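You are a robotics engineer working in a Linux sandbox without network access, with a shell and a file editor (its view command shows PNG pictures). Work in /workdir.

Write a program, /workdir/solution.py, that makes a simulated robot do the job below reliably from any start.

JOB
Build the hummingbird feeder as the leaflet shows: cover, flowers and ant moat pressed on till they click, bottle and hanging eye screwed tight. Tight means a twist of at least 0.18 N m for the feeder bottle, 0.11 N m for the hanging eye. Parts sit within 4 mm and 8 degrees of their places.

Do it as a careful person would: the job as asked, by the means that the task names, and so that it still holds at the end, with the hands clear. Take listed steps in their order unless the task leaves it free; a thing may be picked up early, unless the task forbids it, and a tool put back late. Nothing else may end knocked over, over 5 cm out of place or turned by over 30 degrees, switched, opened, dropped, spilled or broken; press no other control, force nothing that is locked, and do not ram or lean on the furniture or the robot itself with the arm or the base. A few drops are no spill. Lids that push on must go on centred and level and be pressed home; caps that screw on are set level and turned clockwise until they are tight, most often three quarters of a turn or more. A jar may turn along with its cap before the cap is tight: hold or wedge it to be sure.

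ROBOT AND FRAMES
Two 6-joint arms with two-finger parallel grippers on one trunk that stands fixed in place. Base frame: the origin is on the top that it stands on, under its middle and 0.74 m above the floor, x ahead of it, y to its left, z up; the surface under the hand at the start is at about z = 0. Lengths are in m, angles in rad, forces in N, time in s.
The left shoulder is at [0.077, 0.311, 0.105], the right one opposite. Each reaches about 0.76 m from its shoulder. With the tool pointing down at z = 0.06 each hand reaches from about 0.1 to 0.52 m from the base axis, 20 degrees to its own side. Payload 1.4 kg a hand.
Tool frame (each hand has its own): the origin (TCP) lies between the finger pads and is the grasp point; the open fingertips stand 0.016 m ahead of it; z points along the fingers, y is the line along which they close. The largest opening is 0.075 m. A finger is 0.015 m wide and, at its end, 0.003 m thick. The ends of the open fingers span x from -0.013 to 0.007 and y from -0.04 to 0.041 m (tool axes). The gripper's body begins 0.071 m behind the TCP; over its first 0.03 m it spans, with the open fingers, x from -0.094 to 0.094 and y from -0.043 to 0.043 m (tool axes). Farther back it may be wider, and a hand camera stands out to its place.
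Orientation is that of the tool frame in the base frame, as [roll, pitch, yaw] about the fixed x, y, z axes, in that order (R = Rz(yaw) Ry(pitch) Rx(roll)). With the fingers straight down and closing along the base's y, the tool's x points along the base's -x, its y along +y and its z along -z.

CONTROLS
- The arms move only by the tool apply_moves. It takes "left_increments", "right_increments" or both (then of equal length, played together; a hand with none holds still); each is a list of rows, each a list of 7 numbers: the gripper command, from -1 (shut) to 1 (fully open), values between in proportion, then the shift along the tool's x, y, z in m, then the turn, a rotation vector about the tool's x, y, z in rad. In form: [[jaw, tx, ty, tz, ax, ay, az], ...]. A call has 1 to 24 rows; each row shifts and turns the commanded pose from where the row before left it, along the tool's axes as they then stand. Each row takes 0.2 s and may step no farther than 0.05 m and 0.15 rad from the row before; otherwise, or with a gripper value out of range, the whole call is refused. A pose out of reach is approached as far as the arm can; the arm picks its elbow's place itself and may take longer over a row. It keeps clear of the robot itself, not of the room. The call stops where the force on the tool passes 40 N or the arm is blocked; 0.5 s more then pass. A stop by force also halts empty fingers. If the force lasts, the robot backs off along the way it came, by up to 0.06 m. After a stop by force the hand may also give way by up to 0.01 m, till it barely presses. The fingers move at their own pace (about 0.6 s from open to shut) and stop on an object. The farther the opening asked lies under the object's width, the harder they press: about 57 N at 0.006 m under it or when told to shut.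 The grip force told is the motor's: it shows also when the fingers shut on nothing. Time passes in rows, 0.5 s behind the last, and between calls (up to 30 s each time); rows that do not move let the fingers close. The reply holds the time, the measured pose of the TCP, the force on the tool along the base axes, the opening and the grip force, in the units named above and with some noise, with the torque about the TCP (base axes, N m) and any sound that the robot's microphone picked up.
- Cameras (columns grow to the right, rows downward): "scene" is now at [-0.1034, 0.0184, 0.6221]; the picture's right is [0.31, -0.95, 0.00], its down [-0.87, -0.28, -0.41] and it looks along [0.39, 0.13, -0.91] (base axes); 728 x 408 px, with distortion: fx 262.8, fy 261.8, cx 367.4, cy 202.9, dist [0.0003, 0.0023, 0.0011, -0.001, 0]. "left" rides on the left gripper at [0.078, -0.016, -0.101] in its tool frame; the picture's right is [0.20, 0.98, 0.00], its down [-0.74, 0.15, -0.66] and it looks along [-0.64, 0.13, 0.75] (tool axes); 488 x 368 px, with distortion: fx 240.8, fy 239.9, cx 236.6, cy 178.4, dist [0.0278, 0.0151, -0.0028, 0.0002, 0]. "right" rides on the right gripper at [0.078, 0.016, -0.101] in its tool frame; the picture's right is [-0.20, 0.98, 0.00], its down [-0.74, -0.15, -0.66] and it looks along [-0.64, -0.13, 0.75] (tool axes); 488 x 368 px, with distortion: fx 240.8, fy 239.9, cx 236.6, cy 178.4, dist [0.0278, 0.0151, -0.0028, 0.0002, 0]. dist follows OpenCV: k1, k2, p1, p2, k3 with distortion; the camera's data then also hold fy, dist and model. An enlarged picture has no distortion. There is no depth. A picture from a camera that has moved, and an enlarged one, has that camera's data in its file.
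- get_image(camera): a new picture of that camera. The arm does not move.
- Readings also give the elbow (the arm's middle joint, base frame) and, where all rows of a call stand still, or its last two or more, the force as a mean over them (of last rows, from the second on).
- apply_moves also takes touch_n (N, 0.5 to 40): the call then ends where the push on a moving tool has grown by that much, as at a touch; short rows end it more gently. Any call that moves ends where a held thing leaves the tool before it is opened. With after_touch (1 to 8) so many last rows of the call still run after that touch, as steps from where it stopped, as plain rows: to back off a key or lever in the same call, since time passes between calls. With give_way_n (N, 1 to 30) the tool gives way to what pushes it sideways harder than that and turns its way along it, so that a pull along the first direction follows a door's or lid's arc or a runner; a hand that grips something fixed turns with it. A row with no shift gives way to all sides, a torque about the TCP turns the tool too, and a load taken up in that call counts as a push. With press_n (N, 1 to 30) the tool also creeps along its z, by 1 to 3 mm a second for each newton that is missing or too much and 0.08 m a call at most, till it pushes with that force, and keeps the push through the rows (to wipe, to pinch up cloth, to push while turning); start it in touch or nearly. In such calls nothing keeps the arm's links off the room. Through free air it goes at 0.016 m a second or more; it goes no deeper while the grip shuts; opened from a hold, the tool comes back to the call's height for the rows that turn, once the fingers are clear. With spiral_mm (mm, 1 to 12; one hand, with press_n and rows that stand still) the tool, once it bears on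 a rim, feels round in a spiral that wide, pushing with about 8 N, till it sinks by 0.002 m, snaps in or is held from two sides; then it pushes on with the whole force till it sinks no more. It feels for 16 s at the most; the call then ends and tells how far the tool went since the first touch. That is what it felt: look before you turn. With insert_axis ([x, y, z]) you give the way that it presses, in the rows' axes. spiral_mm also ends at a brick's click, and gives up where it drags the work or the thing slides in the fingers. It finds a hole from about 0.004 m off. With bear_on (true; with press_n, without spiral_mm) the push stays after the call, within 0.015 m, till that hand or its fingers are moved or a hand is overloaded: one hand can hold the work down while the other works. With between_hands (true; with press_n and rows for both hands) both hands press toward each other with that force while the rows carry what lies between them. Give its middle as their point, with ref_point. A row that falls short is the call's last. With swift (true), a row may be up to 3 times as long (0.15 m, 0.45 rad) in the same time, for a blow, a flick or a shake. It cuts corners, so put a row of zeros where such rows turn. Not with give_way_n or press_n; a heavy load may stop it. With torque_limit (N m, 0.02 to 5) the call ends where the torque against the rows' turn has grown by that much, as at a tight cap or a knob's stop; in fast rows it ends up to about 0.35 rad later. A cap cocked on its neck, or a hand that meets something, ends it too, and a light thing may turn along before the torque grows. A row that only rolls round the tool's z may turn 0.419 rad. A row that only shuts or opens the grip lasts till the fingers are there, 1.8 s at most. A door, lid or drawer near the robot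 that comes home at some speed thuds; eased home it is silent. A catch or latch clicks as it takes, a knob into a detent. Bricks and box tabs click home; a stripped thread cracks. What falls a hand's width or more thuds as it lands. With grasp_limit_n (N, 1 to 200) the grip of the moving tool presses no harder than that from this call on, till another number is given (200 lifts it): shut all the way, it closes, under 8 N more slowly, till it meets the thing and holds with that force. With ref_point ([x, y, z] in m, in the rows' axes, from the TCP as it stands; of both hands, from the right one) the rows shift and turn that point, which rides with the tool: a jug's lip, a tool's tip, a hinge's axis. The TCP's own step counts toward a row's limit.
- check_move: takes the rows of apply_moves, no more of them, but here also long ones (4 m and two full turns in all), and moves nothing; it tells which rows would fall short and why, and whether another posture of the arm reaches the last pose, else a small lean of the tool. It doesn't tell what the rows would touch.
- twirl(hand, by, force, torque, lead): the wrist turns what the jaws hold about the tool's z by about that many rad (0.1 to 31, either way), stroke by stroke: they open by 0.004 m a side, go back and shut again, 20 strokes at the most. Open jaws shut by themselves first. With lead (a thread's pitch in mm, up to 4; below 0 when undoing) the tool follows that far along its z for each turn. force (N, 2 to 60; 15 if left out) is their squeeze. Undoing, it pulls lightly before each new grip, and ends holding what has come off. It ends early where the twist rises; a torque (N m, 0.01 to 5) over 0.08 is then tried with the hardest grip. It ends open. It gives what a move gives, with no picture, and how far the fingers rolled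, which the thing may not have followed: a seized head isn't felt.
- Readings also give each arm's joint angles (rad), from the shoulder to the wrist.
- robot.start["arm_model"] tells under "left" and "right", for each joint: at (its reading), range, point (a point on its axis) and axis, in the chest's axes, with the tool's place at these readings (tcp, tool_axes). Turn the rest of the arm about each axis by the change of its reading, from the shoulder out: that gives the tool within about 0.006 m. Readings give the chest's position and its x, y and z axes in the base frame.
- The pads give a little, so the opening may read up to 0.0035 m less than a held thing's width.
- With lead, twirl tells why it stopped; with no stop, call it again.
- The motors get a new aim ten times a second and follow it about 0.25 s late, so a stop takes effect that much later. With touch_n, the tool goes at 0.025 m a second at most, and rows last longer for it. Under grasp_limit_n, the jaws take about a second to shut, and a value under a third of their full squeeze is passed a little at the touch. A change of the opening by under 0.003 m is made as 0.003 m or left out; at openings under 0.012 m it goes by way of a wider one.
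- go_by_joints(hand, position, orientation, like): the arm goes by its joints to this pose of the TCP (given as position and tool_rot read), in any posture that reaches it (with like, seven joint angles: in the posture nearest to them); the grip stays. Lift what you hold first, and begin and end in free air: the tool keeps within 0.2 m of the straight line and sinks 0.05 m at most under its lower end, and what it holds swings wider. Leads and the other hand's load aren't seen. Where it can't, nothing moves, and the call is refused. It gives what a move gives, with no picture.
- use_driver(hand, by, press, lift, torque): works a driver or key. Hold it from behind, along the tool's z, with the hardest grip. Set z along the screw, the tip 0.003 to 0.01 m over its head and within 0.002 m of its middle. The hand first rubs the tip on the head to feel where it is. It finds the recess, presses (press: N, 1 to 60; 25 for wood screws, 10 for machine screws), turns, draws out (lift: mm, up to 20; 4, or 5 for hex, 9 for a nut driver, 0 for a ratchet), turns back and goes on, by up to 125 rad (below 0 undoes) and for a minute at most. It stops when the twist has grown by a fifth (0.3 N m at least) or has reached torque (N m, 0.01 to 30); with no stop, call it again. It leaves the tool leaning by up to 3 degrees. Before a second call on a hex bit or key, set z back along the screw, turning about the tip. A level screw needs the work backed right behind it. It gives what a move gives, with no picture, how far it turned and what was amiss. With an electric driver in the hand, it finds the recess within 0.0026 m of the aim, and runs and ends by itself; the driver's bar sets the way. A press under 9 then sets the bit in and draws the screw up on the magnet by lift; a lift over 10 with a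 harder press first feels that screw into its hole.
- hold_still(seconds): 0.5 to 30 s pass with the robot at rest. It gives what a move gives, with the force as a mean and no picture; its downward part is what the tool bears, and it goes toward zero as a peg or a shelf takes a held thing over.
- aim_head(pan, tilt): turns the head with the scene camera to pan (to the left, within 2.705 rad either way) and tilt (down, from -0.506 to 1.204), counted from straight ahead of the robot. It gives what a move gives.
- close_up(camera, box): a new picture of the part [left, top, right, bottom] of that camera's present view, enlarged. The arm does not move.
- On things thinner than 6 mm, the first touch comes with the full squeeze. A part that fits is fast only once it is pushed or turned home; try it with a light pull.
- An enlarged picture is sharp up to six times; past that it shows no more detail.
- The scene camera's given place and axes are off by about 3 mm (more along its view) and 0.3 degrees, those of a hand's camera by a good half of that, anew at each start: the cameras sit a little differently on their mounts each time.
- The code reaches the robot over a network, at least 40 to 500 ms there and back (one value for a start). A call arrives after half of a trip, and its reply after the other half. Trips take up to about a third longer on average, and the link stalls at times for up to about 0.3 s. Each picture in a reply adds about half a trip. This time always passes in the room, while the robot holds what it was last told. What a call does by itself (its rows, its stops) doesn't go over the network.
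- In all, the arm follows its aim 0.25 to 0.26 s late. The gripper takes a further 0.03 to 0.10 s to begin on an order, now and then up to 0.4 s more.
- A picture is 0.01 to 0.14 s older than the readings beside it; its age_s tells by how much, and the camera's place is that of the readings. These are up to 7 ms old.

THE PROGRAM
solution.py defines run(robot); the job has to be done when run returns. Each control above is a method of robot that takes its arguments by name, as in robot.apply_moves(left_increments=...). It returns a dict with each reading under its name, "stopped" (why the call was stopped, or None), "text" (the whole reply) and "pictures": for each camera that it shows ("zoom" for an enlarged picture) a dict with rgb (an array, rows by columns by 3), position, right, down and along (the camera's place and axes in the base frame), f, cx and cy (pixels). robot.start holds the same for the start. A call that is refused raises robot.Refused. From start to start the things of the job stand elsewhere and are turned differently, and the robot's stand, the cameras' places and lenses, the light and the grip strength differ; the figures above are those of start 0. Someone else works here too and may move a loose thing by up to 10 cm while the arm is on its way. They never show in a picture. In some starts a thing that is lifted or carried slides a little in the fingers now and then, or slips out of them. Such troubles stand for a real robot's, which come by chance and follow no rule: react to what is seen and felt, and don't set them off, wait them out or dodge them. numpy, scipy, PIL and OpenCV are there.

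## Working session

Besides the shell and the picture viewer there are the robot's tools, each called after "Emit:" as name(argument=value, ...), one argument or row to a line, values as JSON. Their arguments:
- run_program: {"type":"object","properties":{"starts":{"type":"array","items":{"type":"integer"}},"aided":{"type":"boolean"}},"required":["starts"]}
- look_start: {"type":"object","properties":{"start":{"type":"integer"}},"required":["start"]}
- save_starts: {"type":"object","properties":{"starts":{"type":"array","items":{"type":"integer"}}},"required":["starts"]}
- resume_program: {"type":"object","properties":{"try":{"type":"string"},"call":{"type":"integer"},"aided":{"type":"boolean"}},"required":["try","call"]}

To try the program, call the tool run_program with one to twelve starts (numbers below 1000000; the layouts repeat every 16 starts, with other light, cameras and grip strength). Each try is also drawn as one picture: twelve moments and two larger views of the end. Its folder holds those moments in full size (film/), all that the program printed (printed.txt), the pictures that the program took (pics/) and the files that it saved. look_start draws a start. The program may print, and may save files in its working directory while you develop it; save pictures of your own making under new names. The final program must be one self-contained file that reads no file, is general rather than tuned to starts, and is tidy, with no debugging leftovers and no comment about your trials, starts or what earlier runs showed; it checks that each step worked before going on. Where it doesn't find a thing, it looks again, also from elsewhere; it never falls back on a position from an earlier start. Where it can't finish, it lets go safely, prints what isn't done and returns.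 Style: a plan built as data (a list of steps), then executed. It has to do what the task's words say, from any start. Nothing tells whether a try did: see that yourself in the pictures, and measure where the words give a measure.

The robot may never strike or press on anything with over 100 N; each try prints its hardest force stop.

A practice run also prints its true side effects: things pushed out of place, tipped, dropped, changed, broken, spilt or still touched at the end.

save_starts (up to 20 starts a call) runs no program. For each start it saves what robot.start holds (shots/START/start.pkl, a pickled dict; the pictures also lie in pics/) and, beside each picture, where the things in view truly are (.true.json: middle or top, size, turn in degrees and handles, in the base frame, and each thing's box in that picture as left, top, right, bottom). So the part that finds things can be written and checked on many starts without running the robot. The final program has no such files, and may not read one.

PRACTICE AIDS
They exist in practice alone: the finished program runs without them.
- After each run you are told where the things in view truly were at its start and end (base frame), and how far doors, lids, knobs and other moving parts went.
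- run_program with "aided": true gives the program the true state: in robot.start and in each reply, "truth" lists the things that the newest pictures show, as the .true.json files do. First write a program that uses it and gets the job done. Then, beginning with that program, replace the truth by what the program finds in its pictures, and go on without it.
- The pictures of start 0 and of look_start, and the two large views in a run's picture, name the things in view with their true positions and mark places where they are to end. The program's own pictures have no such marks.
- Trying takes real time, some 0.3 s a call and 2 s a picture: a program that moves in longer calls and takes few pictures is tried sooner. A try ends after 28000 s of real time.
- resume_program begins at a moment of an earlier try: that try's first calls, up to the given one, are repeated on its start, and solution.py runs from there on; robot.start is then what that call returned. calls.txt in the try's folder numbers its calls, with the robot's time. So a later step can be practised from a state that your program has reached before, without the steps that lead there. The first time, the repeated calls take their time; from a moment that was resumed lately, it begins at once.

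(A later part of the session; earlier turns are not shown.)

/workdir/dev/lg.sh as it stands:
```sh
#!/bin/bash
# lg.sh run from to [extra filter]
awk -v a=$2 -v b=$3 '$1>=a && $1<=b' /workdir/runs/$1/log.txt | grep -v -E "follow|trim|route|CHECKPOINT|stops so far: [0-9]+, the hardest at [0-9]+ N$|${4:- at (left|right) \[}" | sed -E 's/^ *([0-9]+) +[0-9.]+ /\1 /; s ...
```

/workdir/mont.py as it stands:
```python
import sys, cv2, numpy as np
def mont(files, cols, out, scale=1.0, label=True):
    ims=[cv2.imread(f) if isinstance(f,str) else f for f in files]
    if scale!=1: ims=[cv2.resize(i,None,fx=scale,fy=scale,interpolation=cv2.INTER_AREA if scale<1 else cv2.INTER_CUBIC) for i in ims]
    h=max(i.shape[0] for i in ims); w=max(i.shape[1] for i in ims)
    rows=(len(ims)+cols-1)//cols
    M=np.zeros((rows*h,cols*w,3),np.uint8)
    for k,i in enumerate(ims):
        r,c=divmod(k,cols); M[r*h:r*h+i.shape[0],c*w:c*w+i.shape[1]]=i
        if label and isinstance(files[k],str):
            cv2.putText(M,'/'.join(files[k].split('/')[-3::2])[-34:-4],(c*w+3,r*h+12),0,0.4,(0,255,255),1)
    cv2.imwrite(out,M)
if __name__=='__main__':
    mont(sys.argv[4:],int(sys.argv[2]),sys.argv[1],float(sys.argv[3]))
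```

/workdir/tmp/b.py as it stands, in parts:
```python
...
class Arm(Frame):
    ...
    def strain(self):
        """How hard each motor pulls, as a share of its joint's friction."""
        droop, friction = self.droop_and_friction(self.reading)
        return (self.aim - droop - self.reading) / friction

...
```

Emit:
run_program(
  starts=[60,61,62,63,51,55,56,57,58,77,78,79],
)

```text
start 60: the program ran to its end; ended at 1064 s after 687 calls; force stops 0; side effects: bf flower3 is still touched; bf flower1 is still touched; picture: runs/035_start60/film.png
truly, at the start (base frame, m): float valve middle [0.118, 0.009, 0.009], turned -56.0 degrees; perch middle [0.336, 0.007, 0.005], turned -137.0 degrees; perch middle [0.364, -0.073, 0.005], turned -162.0 degrees; perch middle [0.412, -0.162, 0.005], turned -158.0 degrees; perch middle [0.323, -0.28, 0.005], turned -168.0 degrees; sealing ring middle [0.399, 0.315, 0.023], turned -92.0 degrees; feeder cover middle [0.222, -0.136, 0.014], turned -76.0 degrees; flower port middle [0.33, 0.46, 0.016], turned -92.0 degrees; flower port middle [0.327, 0.405, 0.016], turned -92.0 degrees; flower port middle [0.325, 0.35, 0.016], turned -92.0 degrees; flower port middle [0.323, 0.295, 0.016], turned -92.0 degrees; feeder bottle middle [0.403, 0.43, 0.059], turned -92.0 degrees; ant moat middle [0.237, -0.289, 0.017], turned -89.0 degrees; hanging eye middle [0.401, 0.375, 0.026], turned -92.0 degrees; parts board middle [0.372, 0.383, 0.011], turned -92.0 degrees; feeder dish middle [0.288, 0.15, 0.02], turned -90.0 degrees
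truly, at the end (base frame, m): perch middle [-0.154, 0.631, 0.11], turned 165.0 degrees; perch middle [-0.007, 0.59, 0.153], turned -17.0 degrees; perch middle [-0.106, 0.537, 0.145], turned -107.0 degrees; perch middle [-0.056, 0.684, 0.118], turned 70.0 degrees; sealing ring middle [-0.087, 0.619, 0.154], turned 5.0 degrees; feeder cover middle [-0.085, 0.615, 0.15], turned 168.0 degrees; flower port middle [-0.064, 0.58, 0.161], turned -90.0 degrees; flower port middle [-0.048, 0.637, 0.15], turned -177.0 degrees; flower port middle [-0.104, 0.649, 0.134], turned 89.0 degrees; flower port middle [-0.12, 0.593, 0.145], turned 121.0 degrees; feeder bottle middle [0.671, 0.641, 0.028], turned -161.0 degrees; ant moat middle [0.237, -0.289, 0.017], turned -89.0 degrees; hanging eye middle [0.401, 0.376, 0.026], turned -92.0 degrees; feeder dish middle [-0.08, 0.61, 0.129], turned 71.0 degrees
FAILURE the ring does not sit in its place
FAILURE the ring does not lie as it did
FAILURE the fingers did not close on the ring
FAILURE the ring is not where it was
FAILURE neither hand can bring the ring to its place
FAILURE neither hand can bring the ring to its place
FAILURE neither hand can bring the ring to its place
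FAILURE neither hand can bring the ring to its place
Stopped: neither hand can bring the ring to its place. Not done: ring, bottle, moat, eye.

start 61: the program ran to its end; ended at 1450 s after 1176 calls; force stops 0; side effects: none; picture: runs/035_start61/film.png
truly, at the start (base frame, m): float valve middle [0.077, 0.116, 0.009], turned -52.0 degrees; perch middle [0.347, -0.002, 0.005], turned 175.0 degrees; perch middle [0.412, -0.094, 0.005], turned 149.0 degrees; perch middle [0.435, -0.197, 0.005], turned 156.0 degrees; perch middle [0.365, -0.208, 0.005], turned -159.0 degrees; sealing ring middle [0.312, 0.323, 0.023], turned -101.0 degrees; feeder cover middle [0.227, -0.145, 0.014], turned -69.0 degrees; flower port middle [0.245, 0.368, 0.016], turned -101.0 degrees; flower port middle [0.234, 0.314, 0.016], turned -101.0 degrees; feeder bottle middle [0.334, 0.435, 0.059], turned -101.0 degrees; ant moat middle [0.264, -0.318, 0.017], turned -63.0 degrees; hanging eye middle [0.323, 0.381, 0.026], turned -101.0 degrees; leaflet middle [0.533, 0.17, 0.133], turned -96.0 degrees; parts board middle [0.295, 0.394, 0.011], turned -101.0 degrees; feeder dish middle [0.288, 0.15, 0.02], turned -90.0 degrees
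truly, at the end (base frame, m): perch middle [0.367, 0.15, 0.023], turned 0.0 degrees; perch middle [0.289, 0.229, 0.023], turned 90.0 degrees; perch middle [0.209, 0.151, 0.023], turned 180.0 degrees; perch middle [0.288, 0.071, 0.023], turned -90.0 degrees; sealing ring middle [0.288, 0.151, 0.04], turned -60.0 degrees; feeder cover middle [0.288, 0.15, 0.042], turned 1.0 degrees; flower port middle [0.258, 0.179, 0.04], turned 107.0 degrees; flower port middle [0.259, 0.12, 0.04], turned -164.0 degrees; flower port middle [0.317, 0.181, 0.04], turned 16.0 degrees; flower port middle [0.319, 0.121, 0.04], turned -74.0 degrees; feeder bottle middle [0.288, 0.15, 0.097], turned 65.0 degrees; ant moat middle [0.288, 0.15, 0.157], turned 56.0 degrees; hanging eye middle [0.288, 0.15, 0.186], turned 151.0 degrees
The feeder is built.

start 62: the program ran to its end; ended at 1571 s after 1180 calls; force stops 0; side effects: none; picture: runs/035_start62/film.png
truly, at the start (base frame, m): float valve middle [0.097, 0.092, 0.009], turned -97.0 degrees; perch middle [0.292, 0.004, 0.005], turned 149.0 degrees; perch middle [0.283, -0.094, 0.005], turned 153.0 degrees; perch middle [0.377, -0.171, 0.005], turned -153.0 degrees; perch middle [0.45, -0.233, 0.005], turned 152.0 degrees; sealing ring middle [0.298, 0.342, 0.023], turned -68.0 degrees; feeder cover middle [0.142, -0.132, 0.014], turned -100.0 degrees; flower port middle [0.176, 0.446, 0.016], turned -68.0 degrees; flower port middle [0.217, 0.344, 0.016], turned -68.0 degrees; flower port middle [0.237, 0.293, 0.016], turned -68.0 degrees; ant moat middle [0.287, -0.314, 0.017], turned -112.0 degrees; hanging eye middle [0.276, 0.398, 0.026], turned -68.0 degrees; feeder dish middle [0.288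, 0.15, 0.02], turned -90.0 degrees; parts board middle [0.245, 0.394, 0.011], turned -68.0 degrees; leaflet middle [0.521, 0.115, 0.133], turned -88.0 degrees
truly, at the end (base frame, m): perch middle [0.288, 0.229, 0.023], turned 90.0 degrees; perch middle [0.367, 0.15, 0.023], turned 0.0 degrees; perch middle [0.288, 0.071, 0.023], turned -90.0 degrees; perch middle [0.209, 0.15, 0.023], turned 180.0 degrees; feeder cover middle [0.288, 0.15, 0.042], turned 1.0 degrees; flower port middle [0.318, 0.121, 0.04], turned 106.0 degrees; flower port middle [0.259, 0.12, 0.04], turned 16.0 degrees; flower port middle [0.317, 0.18, 0.04], turned 16.0 degrees; flower port middle [0.258, 0.179, 0.04], turned -74.0 degrees; feeder bottle middle [0.288, 0.15, 0.097], turned 104.0 degrees; ant moat middle [0.288, 0.15, 0.157], turned -1.0 degrees; hanging eye middle [0.288, 0.15, 0.186], turned 154.0 degrees; parts board middle [0.246, 0.393, 0.011], turned -68.0 degrees
The feeder is built.

start 63: the program ran to its end; ended at 1986 s after 1392 calls; force stops 0; side effects: none; picture: runs/035_start63/film.png
truly, at the start (base frame, m): float valve middle [0.194, 0.198, 0.009], turned -113.0 degrees; perch middle [0.334, 0.039, 0.005], turned 142.0 degrees; perch middle [0.243, 0.095, 0.005], turned 130.0 degrees; perch middle [0.187, -0.105, 0.005], turned 144.0 degrees; perch middle [0.233, -0.192, 0.005], turned 107.0 degrees; sealing ring middle [0.528, 0.358, 0.023], turned -130.0 degrees; feeder cover middle [0.161, 0.023, 0.014], turned -135.0 degrees; flower port middle [0.561, 0.516, 0.016], turned -130.0 degrees; flower port middle [0.526, 0.473, 0.016], turned -130.0 degrees; flower port middle [0.491, 0.431, 0.016], turned -130.0 degrees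; flower port middle [0.455, 0.389, 0.016], turned -130.0 degrees; feeder bottle middle [0.601, 0.446, 0.059], turned -130.0 degrees; ant moat middle [0.083, -0.084, 0.017], turned -96.0 degrees; hanging eye middle [0.566, 0.404, 0.026], turned -130.0 degrees; feeder dish middle [0.38, 0.185, 0.02], turned -135.0 degrees; parts board middle [0.548, 0.429, 0.011], turned -130.0 degrees
truly, at the end (base frame, m): perch middle [0.325, 0.241, 0.023], turned 135.0 degrees; perch middle [0.437, 0.241, 0.023], turned 45.0 degrees; perch middle [0.437, 0.129, 0.023], turned -45.0 degrees; perch middle [0.325, 0.129, 0.023], turned -135.0 degrees; sealing ring middle [0.382, 0.185, 0.04], turned -176.0 degrees; feeder cover middle [0.381, 0.185, 0.042], turned -44.0 degrees; flower port middle [0.382, 0.143, 0.04], turned 61.0 degrees; flower port middle [0.423, 0.186, 0.04], turned -89.0 degrees; flower port middle [0.339, 0.185, 0.04], turned 151.0 degrees; flower port middle [0.38, 0.227, 0.04], turned 121.0 degrees; feeder bottle middle [0.381, 0.185, 0.097], turned 132.0 degrees; ant moat middle [0.381, 0.185, 0.157], turned -104.0 degrees; hanging eye middle [0.381, 0.185, 0.186], turned 159.0 degrees; leaflet middle [0.512, -0.026, 0.133], turned -128.0 degrees
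FAILURE the right hand cannot bring the perch to its place
FAILURE the right hand cannot bring the perch to its place
FAILURE the flower did not enter its seat
FAILURE the flower did not enter its seat
FAILURE the left arm was stopped on its way
The feeder is built.

start 51: the program ran to its end; ended at 1481 s after 1122 calls; force stops 0; side effects: none; picture: runs/035_start51/film.png
truly, at the start (base frame, m): float valve middle [0.174, -0.024, 0.009], turned -91.0 degrees; perch middle [0.285, -0.018, 0.005], turned 172.0 degrees; perch middle [0.426, -0.033, 0.005], turned -159.0 degrees; perch middle [0.321, -0.116, 0.005], turned 180.0 degrees; perch middle [0.364, -0.256, 0.005], turned -171.0 degrees; sealing ring middle [0.265, 0.335, 0.023], turned -78.0 degrees; feeder cover middle [0.171, -0.151, 0.014], turned -100.0 degrees; flower port middle [0.185, 0.351, 0.016], turned -78.0 degrees; flower port middle [0.196, 0.297, 0.016], turned -78.0 degrees; feeder bottle middle [0.242, 0.447, 0.059], turned -78.0 degrees; ant moat middle [0.237, -0.309, 0.017], turned -66.0 degrees; hanging eye middle [0.253, 0.393, 0.026], turned -78.0 degrees; parts board middle [0.222, 0.394, 0.011], turned -78.0 degrees; feeder dish middle [0.288, 0.15, 0.02], turned -90.0 degrees; leaflet middle [0.554, 0.248, 0.133], turned -89.0 degrees
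truly, at the end (base frame, m): perch middle [0.367, 0.15, 0.023], turned 0.0 degrees; perch middle [0.288, 0.229, 0.023], turned 90.0 degrees; perch middle [0.209, 0.15, 0.023], turned 180.0 degrees; perch middle [0.288, 0.071, 0.023], turned -90.0 degrees; sealing ring middle [0.287, 0.15, 0.04], turned -62.0 degrees; feeder cover middle [0.288, 0.15, 0.042], turned -88.0 degrees; flower port middle [0.257, 0.179, 0.04], turned 107.0 degrees; flower port middle [0.259, 0.12, 0.04], turned -163.0 degrees; flower port middle [0.317, 0.181, 0.04], turned 17.0 degrees; flower port middle [0.318, 0.121, 0.04], turned 167.0 degrees; feeder bottle middle [0.288, 0.15, 0.097], turned 55.0 degrees; ant moat middle [0.288, 0.15, 0.157], turned 54.0 degrees; hanging eye middle [0.288, 0.15, 0.186], turned 149.0 degrees; parts board middle [0.223, 0.394, 0.011], turned -78.0 degrees
The feeder is built.

start 55: the program crashed; ended at 913 s after 732 calls; force stops 0; side effects: bird feeder leaflet is still touched; picture: runs/035_start55/film.png
truly, at the start (base frame, m): float valve middle [0.084, 0.066, 0.009], turned -103.0 degrees; perch middle [0.357, -0.022, 0.005], turned -173.0 degrees; perch middle [0.222, 0.009, 0.005], turned 172.0 degrees; perch middle [0.352, -0.131, 0.005], turned 163.0 degrees; perch middle [0.472, -0.145, 0.005], turned -166.0 degrees; sealing ring middle [0.291, 0.348, 0.023], turned -105.0 degrees; feeder cover middle [0.195, -0.13, 0.014], turned -101.0 degrees; flower port middle [0.255, 0.504, 0.016], turned -105.0 degrees; flower port middle [0.241, 0.451, 0.016], turned -105.0 degrees; flower port middle [0.227, 0.398, 0.016], turned -105.0 degrees; flower port middle [0.212, 0.345, 0.016], turned -105.0 degrees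; feeder bottle middle [0.32, 0.458, 0.059], turned -105.0 degrees; ant moat middle [0.218, -0.27, 0.017], turned -85.0 degrees; hanging eye middle [0.306, 0.405, 0.026], turned -105.0 degrees; parts board middle [0.279, 0.42, 0.011], turned -105.0 degrees; feeder dish middle [0.288, 0.15, 0.02], turned -90.0 degrees
truly, at the end (base frame, m): perch middle [0.287, 0.072, 0.023], turned -90.0 degrees; perch middle [0.367, 0.151, 0.023], turned 0.0 degrees; perch middle [0.209, 0.15, 0.023], turned 180.0 degrees; perch middle [0.288, 0.229, 0.023], turned 90.0 degrees; sealing ring middle [0.285, 0.151, 0.048], turned -61.0 degrees; feeder cover middle [0.288, 0.151, 0.042], turned -87.0 degrees; flower port middle [0.316, 0.182, 0.04], turned -162.0 degrees; flower port middle [0.26, 0.119, 0.04], turned -162.0 degrees; flower port middle [0.256, 0.178, 0.04], turned 108.0 degrees; flower port middle [0.319, 0.123, 0.04], turned 168.0 degrees; ant moat middle [0.218, -0.27, 0.017], turned -85.0 degrees; hanging eye middle [0.308, 0.406, 0.026], turned -105.0 degrees; leaflet middle [0.563, 0.144, 0.133], turned -100.0 degrees; feeder dish middle [0.288, 0.151, 0.02], turned -90.0 degrees; parts board middle [0.281, 0.421, 0.011], turned -105.0 degrees
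FAILURE the left arm was stopped on its way
FAILURE the ring is not where it was
FAILURE the ring does not lie as it did
FAILURE neither hand can bring the ring to its place
FAILURE neither hand can bring the ring to its place
FAILURE neither hand can bring the ring to its place
FAILURE neither hand can bring the ring to its place
FAILURE neither hand can bring the ring to its place
FAILURE neither hand can bring the ring to its place
too many failures

start 56: the program ran to its end; ended at 1358 s after 1076 calls; force stops 0; side effects: none; picture: runs/035_start56/film.png
truly, at the start (base frame, m): float valve middle [0.221, -0.026, 0.009], turned -87.0 degrees; perch middle [0.321, 0.001, 0.005], turned -140.0 degrees; perch middle [0.393, -0.029, 0.005], turned -171.0 degrees; perch middle [0.381, -0.122, 0.005], turned 178.0 degrees; perch middle [0.444, -0.252, 0.005], turned 158.0 degrees; sealing ring middle [0.389, 0.385, 0.023], turned -80.0 degrees; feeder cover middle [0.236, -0.153, 0.014], turned -104.0 degrees; flower port middle [0.292, 0.512, 0.016], turned -80.0 degrees; flower port middle [0.301, 0.458, 0.016], turned -80.0 degrees; flower port middle [0.31, 0.403, 0.016], turned -80.0 degrees; flower port middle [0.319, 0.349, 0.016], turned -80.0 degrees; feeder bottle middle [0.37, 0.497, 0.059], turned -80.0 degrees; ant moat middle [0.248, -0.283, 0.017], turned -92.0 degrees; hanging eye middle [0.379, 0.443, 0.026], turned -80.0 degrees; parts board middle [0.348, 0.446, 0.011], turned -80.0 degrees; feeder dish middle [0.288, 0.15, 0.02], turned -90.0 degrees
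truly, at the end (base frame, m): perch middle [0.367, 0.15, 0.023], turned 0.0 degrees; perch middle [0.288, 0.071, 0.023], turned -90.0 degrees; perch middle [0.209, 0.151, 0.023], turned 180.0 degrees; perch middle [0.288, 0.229, 0.023], turned 90.0 degrees; feeder cover middle [0.288, 0.15, 0.042], turned -88.0 degrees; flower port middle [0.257, 0.179, 0.04], turned 107.0 degrees; flower port middle [0.259, 0.12, 0.04], turned 17.0 degrees; flower port middle [0.317, 0.181, 0.04], turned 17.0 degrees; flower port middle [0.319, 0.122, 0.04], turned -73.0 degrees; feeder bottle middle [0.288, 0.15, 0.097], turned 103.0 degrees; ant moat middle [0.288, 0.15, 0.157], turned 30.0 degrees; hanging eye middle [0.288, 0.15, 0.186], turned 131.0 degrees
The feeder is built.

start 57: the program ran to its end; ended at 1623 s after 1202 calls; force stops 0; side effects: none; picture: runs/035_start57/film.png
truly, at the start (base frame, m): float valve middle [0.234, -0.001, 0.009], turned -82.0 degrees; perch middle [0.308, -0.017, 0.005], turned -170.0 degrees; perch middle [0.431, -0.052, 0.005], turned 146.0 degrees; perch middle [0.438, -0.166, 0.005], turned 163.0 degrees; perch middle [0.433, -0.276, 0.005], turned 154.0 degrees; sealing ring middle [0.4, 0.386, 0.023], turned -56.0 degrees; feeder cover middle [0.231, -0.156, 0.014], turned -82.0 degrees; flower port middle [0.258, 0.462, 0.016], turned -56.0 degrees; flower port middle [0.289, 0.417, 0.016], turned -56.0 degrees; flower port middle [0.32, 0.371, 0.016], turned -56.0 degrees; flower port middle [0.35, 0.325, 0.016], turned -56.0 degrees; feeder bottle middle [0.336, 0.481, 0.059], turned -56.0 degrees; ant moat middle [0.249, -0.281, 0.017], turned -70.0 degrees; hanging eye middle [0.367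, 0.435, 0.026], turned -56.0 degrees; parts board middle [0.337, 0.425, 0.011], turned -56.0 degrees; feeder dish middle [0.288, 0.15, 0.02], turned -90.0 degrees
truly, at the end (base frame, m): perch middle [0.367, 0.15, 0.023], turned 0.0 degrees; perch middle [0.289, 0.229, 0.023], turned 90.0 degrees; perch middle [0.209, 0.15, 0.023], turned 180.0 degrees; perch middle [0.288, 0.071, 0.023], turned -90.0 degrees; sealing ring middle [0.287, 0.15, 0.04], turned -55.0 degrees; feeder cover middle [0.288, 0.15, 0.042], turned -89.0 degrees; flower port middle [0.258, 0.179, 0.04], turned 106.0 degrees; flower port middle [0.319, 0.121, 0.04], turned -14.0 degrees; flower port middle [0.259, 0.12, 0.04], turned -164.0 degrees; flower port middle [0.317, 0.18, 0.04], turned 16.0 degrees; feeder bottle middle [0.288, 0.15, 0.097], turned 80.0 degrees; ant moat middle [0.288, 0.15, 0.157], turned 40.0 degrees; hanging eye middle [0.288, 0.15, 0.186], turned -29.0 degrees
The feeder is built.

start 58: the program ran to its end; ended at 1736 s after 1078 calls; force stops 0; side effects: none; picture: runs/035_start58/film.png
truly, at the start (base frame, m): float valve middle [0.09, 0.072, 0.009], turned -121.0 degrees; perch middle [0.263, -0.009, 0.005], turned 148.0 degrees; perch middle [0.421, -0.113, 0.005], turned 177.0 degrees; perch middle [0.343, -0.19, 0.005], turned -166.0 degrees; perch middle [0.455, -0.205, 0.005], turned -173.0 degrees; sealing ring middle [0.406, 0.317, 0.023], turned -95.0 degrees; feeder cover middle [0.176, -0.136, 0.014], turned -98.0 degrees; flower port middle [0.343, 0.465, 0.016], turned -95.0 degrees; flower port middle [0.338, 0.41, 0.016], turned -95.0 degrees; flower port middle [0.334, 0.356, 0.016], turned -95.0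 degrees; flower port middle [0.329, 0.301, 0.016], turned -95.0 degrees; feeder bottle middle [0.415, 0.431, 0.059], turned -95.0 degrees; ant moat middle [0.266, -0.278, 0.017], turned -90.0 degrees; hanging eye middle [0.411, 0.377, 0.026], turned -95.0 degrees; parts board middle [0.382, 0.387, 0.011], turned -95.0 degrees; feeder dish middle [0.288, 0.15, 0.02], turned -90.0 degrees
truly, at the end (base frame, m): perch middle [0.289, 0.229, 0.023], turned 90.0 degrees; perch middle [0.209, 0.15, 0.023], turned 180.0 degrees; perch middle [0.287, 0.071, 0.023], turned -90.0 degrees; perch middle [0.367, 0.15, 0.023], turned 0.0 degrees; sealing ring middle [0.287, 0.15, 0.04], turned -60.0 degrees; feeder cover middle [0.288, 0.15, 0.042], turned -89.0 degrees; flower port middle [0.258, 0.179, 0.04], turned 106.0 degrees; flower port middle [0.259, 0.12, 0.04], turned 16.0 degrees; flower port middle [0.318, 0.121, 0.04], turned -74.0 degrees; flower port middle [0.317, 0.18, 0.04], turned 16.0 degrees; feeder bottle middle [0.288, 0.15, 0.097], turned 76.0 degrees; ant moat middle [0.288, 0.15, 0.157], turned 28.0 degrees; hanging eye middle [0.288, 0.15, 0.186], turned 143.0 degrees
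The feeder is built.

start 77: the program ran to its end; ended at 1561 s after 1143 calls; force stops 0; side effects: none; picture: runs/035_start77/film.png
truly, at the start (base frame, m): float valve middle [0.077, 0.116, 0.009], turned -52.0 degrees; perch middle [0.347, -0.002, 0.005], turned 175.0 degrees; perch middle [0.412, -0.094, 0.005], turned 149.0 degrees; perch middle [0.435, -0.197, 0.005], turned 156.0 degrees; perch middle [0.365, -0.208, 0.005], turned -159.0 degrees; sealing ring middle [0.312, 0.323, 0.023], turned -101.0 degrees; feeder cover middle [0.227, -0.145, 0.014], turned -69.0 degrees; flower port middle [0.245, 0.368, 0.016], turned -101.0 degrees; flower port middle [0.234, 0.314, 0.016], turned -101.0 degrees; feeder bottle middle [0.334, 0.435, 0.059], turned -101.0 degrees; ant moat middle [0.264, -0.318, 0.017], turned -63.0 degrees; hanging eye middle [0.323, 0.381, 0.026], turned -101.0 degrees; leaflet middle [0.533, 0.17, 0.133], turned -96.0 degrees; parts board middle [0.295, 0.394, 0.011], turned -101.0 degrees; feeder dish middle [0.288, 0.15, 0.02], turned -90.0 degrees
truly, at the end (base frame, m): perch middle [0.367, 0.15, 0.023], turned 0.0 degrees; perch middle [0.288, 0.229, 0.023], turned 90.0 degrees; perch middle [0.209, 0.15, 0.023], turned 180.0 degrees; perch middle [0.288, 0.071, 0.023], turned -90.0 degrees; sealing ring middle [0.289, 0.151, 0.04], turned -38.0 degrees; feeder cover middle [0.288, 0.15, 0.042], turned 1.0 degrees; flower port middle [0.319, 0.121, 0.04], turned 106.0 degrees; flower port middle [0.259, 0.119, 0.04], turned 16.0 degrees; flower port middle [0.317, 0.18, 0.04], turned 16.0 degrees; flower port middle [0.258, 0.179, 0.04], turned -74.0 degrees; feeder bottle middle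 [0.288, 0.15, 0.097], turned 35.0 degrees; ant moat middle [0.288, 0.15, 0.157], turned 61.0 degrees; hanging eye middle [0.288, 0.15, 0.186], turned 140.0 degrees
The feeder is built.

start 78: the program ran to its end; ended at 1415 s after 1062 calls; force stops 0; side effects: none; picture: runs/035_start78/film.png
truly, at the start (base frame, m): float valve middle [0.097, 0.092, 0.009], turned -97.0 degrees; perch middle [0.292, 0.004, 0.005], turned 149.0 degrees; perch middle [0.283, -0.094, 0.005], turned 153.0 degrees; perch middle [0.377, -0.171, 0.005], turned -153.0 degrees; perch middle [0.45, -0.233, 0.005], turned 152.0 degrees; sealing ring middle [0.298, 0.342, 0.023], turned -68.0 degrees; feeder cover middle [0.142, -0.132, 0.014], turned -100.0 degrees; flower port middle [0.176, 0.446, 0.016], turned -68.0 degrees; flower port middle [0.217, 0.344, 0.016], turned -68.0 degrees; flower port middle [0.237, 0.293, 0.016], turned -68.0 degrees; ant moat middle [0.287, -0.314, 0.017], turned -112.0 degrees; hanging eye middle [0.276, 0.398, 0.026], turned -68.0 degrees; feeder dish middle [0.288, 0.15, 0.02], turned -90.0 degrees; parts board middle [0.245, 0.394, 0.011], turned -68.0 degrees; leaflet middle [0.521, 0.115, 0.133], turned -88.0 degrees
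truly, at the end (base frame, m): perch middle [0.288, 0.229, 0.023], turned 90.0 degrees; perch middle [0.367, 0.15, 0.023], turned 0.0 degrees; perch middle [0.288, 0.071, 0.023], turned -90.0 degrees; perch middle [0.209, 0.15, 0.023], turned -180.0 degrees; feeder cover middle [0.288, 0.15, 0.042], turned 2.0 degrees; flower port middle [0.317, 0.18, 0.04], turned -163.0 degrees; flower port middle [0.259, 0.119, 0.04], turned 17.0 degrees; flower port middle [0.318, 0.121, 0.04], turned -73.0 degrees; flower port middle [0.258, 0.179, 0.04], turned -73.0 degrees; feeder bottle middle [0.288, 0.15, 0.097], turned 77.0 degrees; ant moat middle [0.288, 0.15, 0.157], turned 4.0 degrees; hanging eye middle [0.288, 0.15, 0.186], turned 137.0 degrees; parts board middle [0.245, 0.393, 0.011], turned -68.0 degrees
The feeder is built.

start 79: the program crashed; ended at 1716 s after 1324 calls; force stops 0; side effects: bf moat is still touched; bf eye is still touched; picture: runs/035_start79/film.png
truly, at the start (base frame, m): float valve middle [0.194, 0.198, 0.009], turned -113.0 degrees; perch middle [0.334, 0.039, 0.005], turned 142.0 degrees; perch middle [0.243, 0.095, 0.005], turned 130.0 degrees; perch middle [0.187, -0.105, 0.005], turned 144.0 degrees; perch middle [0.233, -0.192, 0.005], turned 107.0 degrees; sealing ring middle [0.528, 0.358, 0.023], turned -130.0 degrees; feeder cover middle [0.161, 0.023, 0.014], turned -135.0 degrees; flower port middle [0.561, 0.516, 0.016], turned -130.0 degrees; flower port middle [0.526, 0.473, 0.016], turned -130.0 degrees; flower port middle [0.491, 0.431, 0.016], turned -130.0 degrees; flower port middle [0.455, 0.389, 0.016], turned -130.0 degrees; feeder bottle middle [0.601, 0.446, 0.059], turned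 -130.0 degrees; ant moat middle [0.083, -0.084, 0.017], turned -96.0 degrees; hanging eye middle [0.566, 0.404, 0.026], turned -130.0 degrees; feeder dish middle [0.38, 0.185, 0.02], turned -135.0 degrees; parts board middle [0.548, 0.429, 0.011], turned -130.0 degrees
truly, at the end (base frame, m): perch middle [0.435, 0.131, 0.024], turned -48.0 degrees; perch middle [0.323, 0.136, 0.031], turned -138.0 degrees; feeder cover middle [0.383, 0.189, 0.047], turned -47.0 degrees; feeder bottle middle [0.386, 0.188, 0.102], turned 113.0 degrees; ant moat middle [0.389, 0.187, 0.162], turned -14.0 degrees; hanging eye middle [0.182, 0.066, 0.047], turned 99.0 degrees; leaflet middle [0.667, 0.129, 0.133], turned -144.0 degrees; parts board middle [0.551, 0.425, 0.011], turned -128.0 degrees
FAILURE the flower did not enter its seat
FAILURE the flower did not enter its seat
FAILURE the left arm was stopped on its way
FAILURE the fingers did not close on the moat
FAILURE the fingers did not close on the moat
FAILURE the moat is not where it was
FAILURE the moat is not where it was
FAILURE the left hand cannot bring the eye to its place
FAILURE the left hand cannot bring the eye to its place
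too many failures
```

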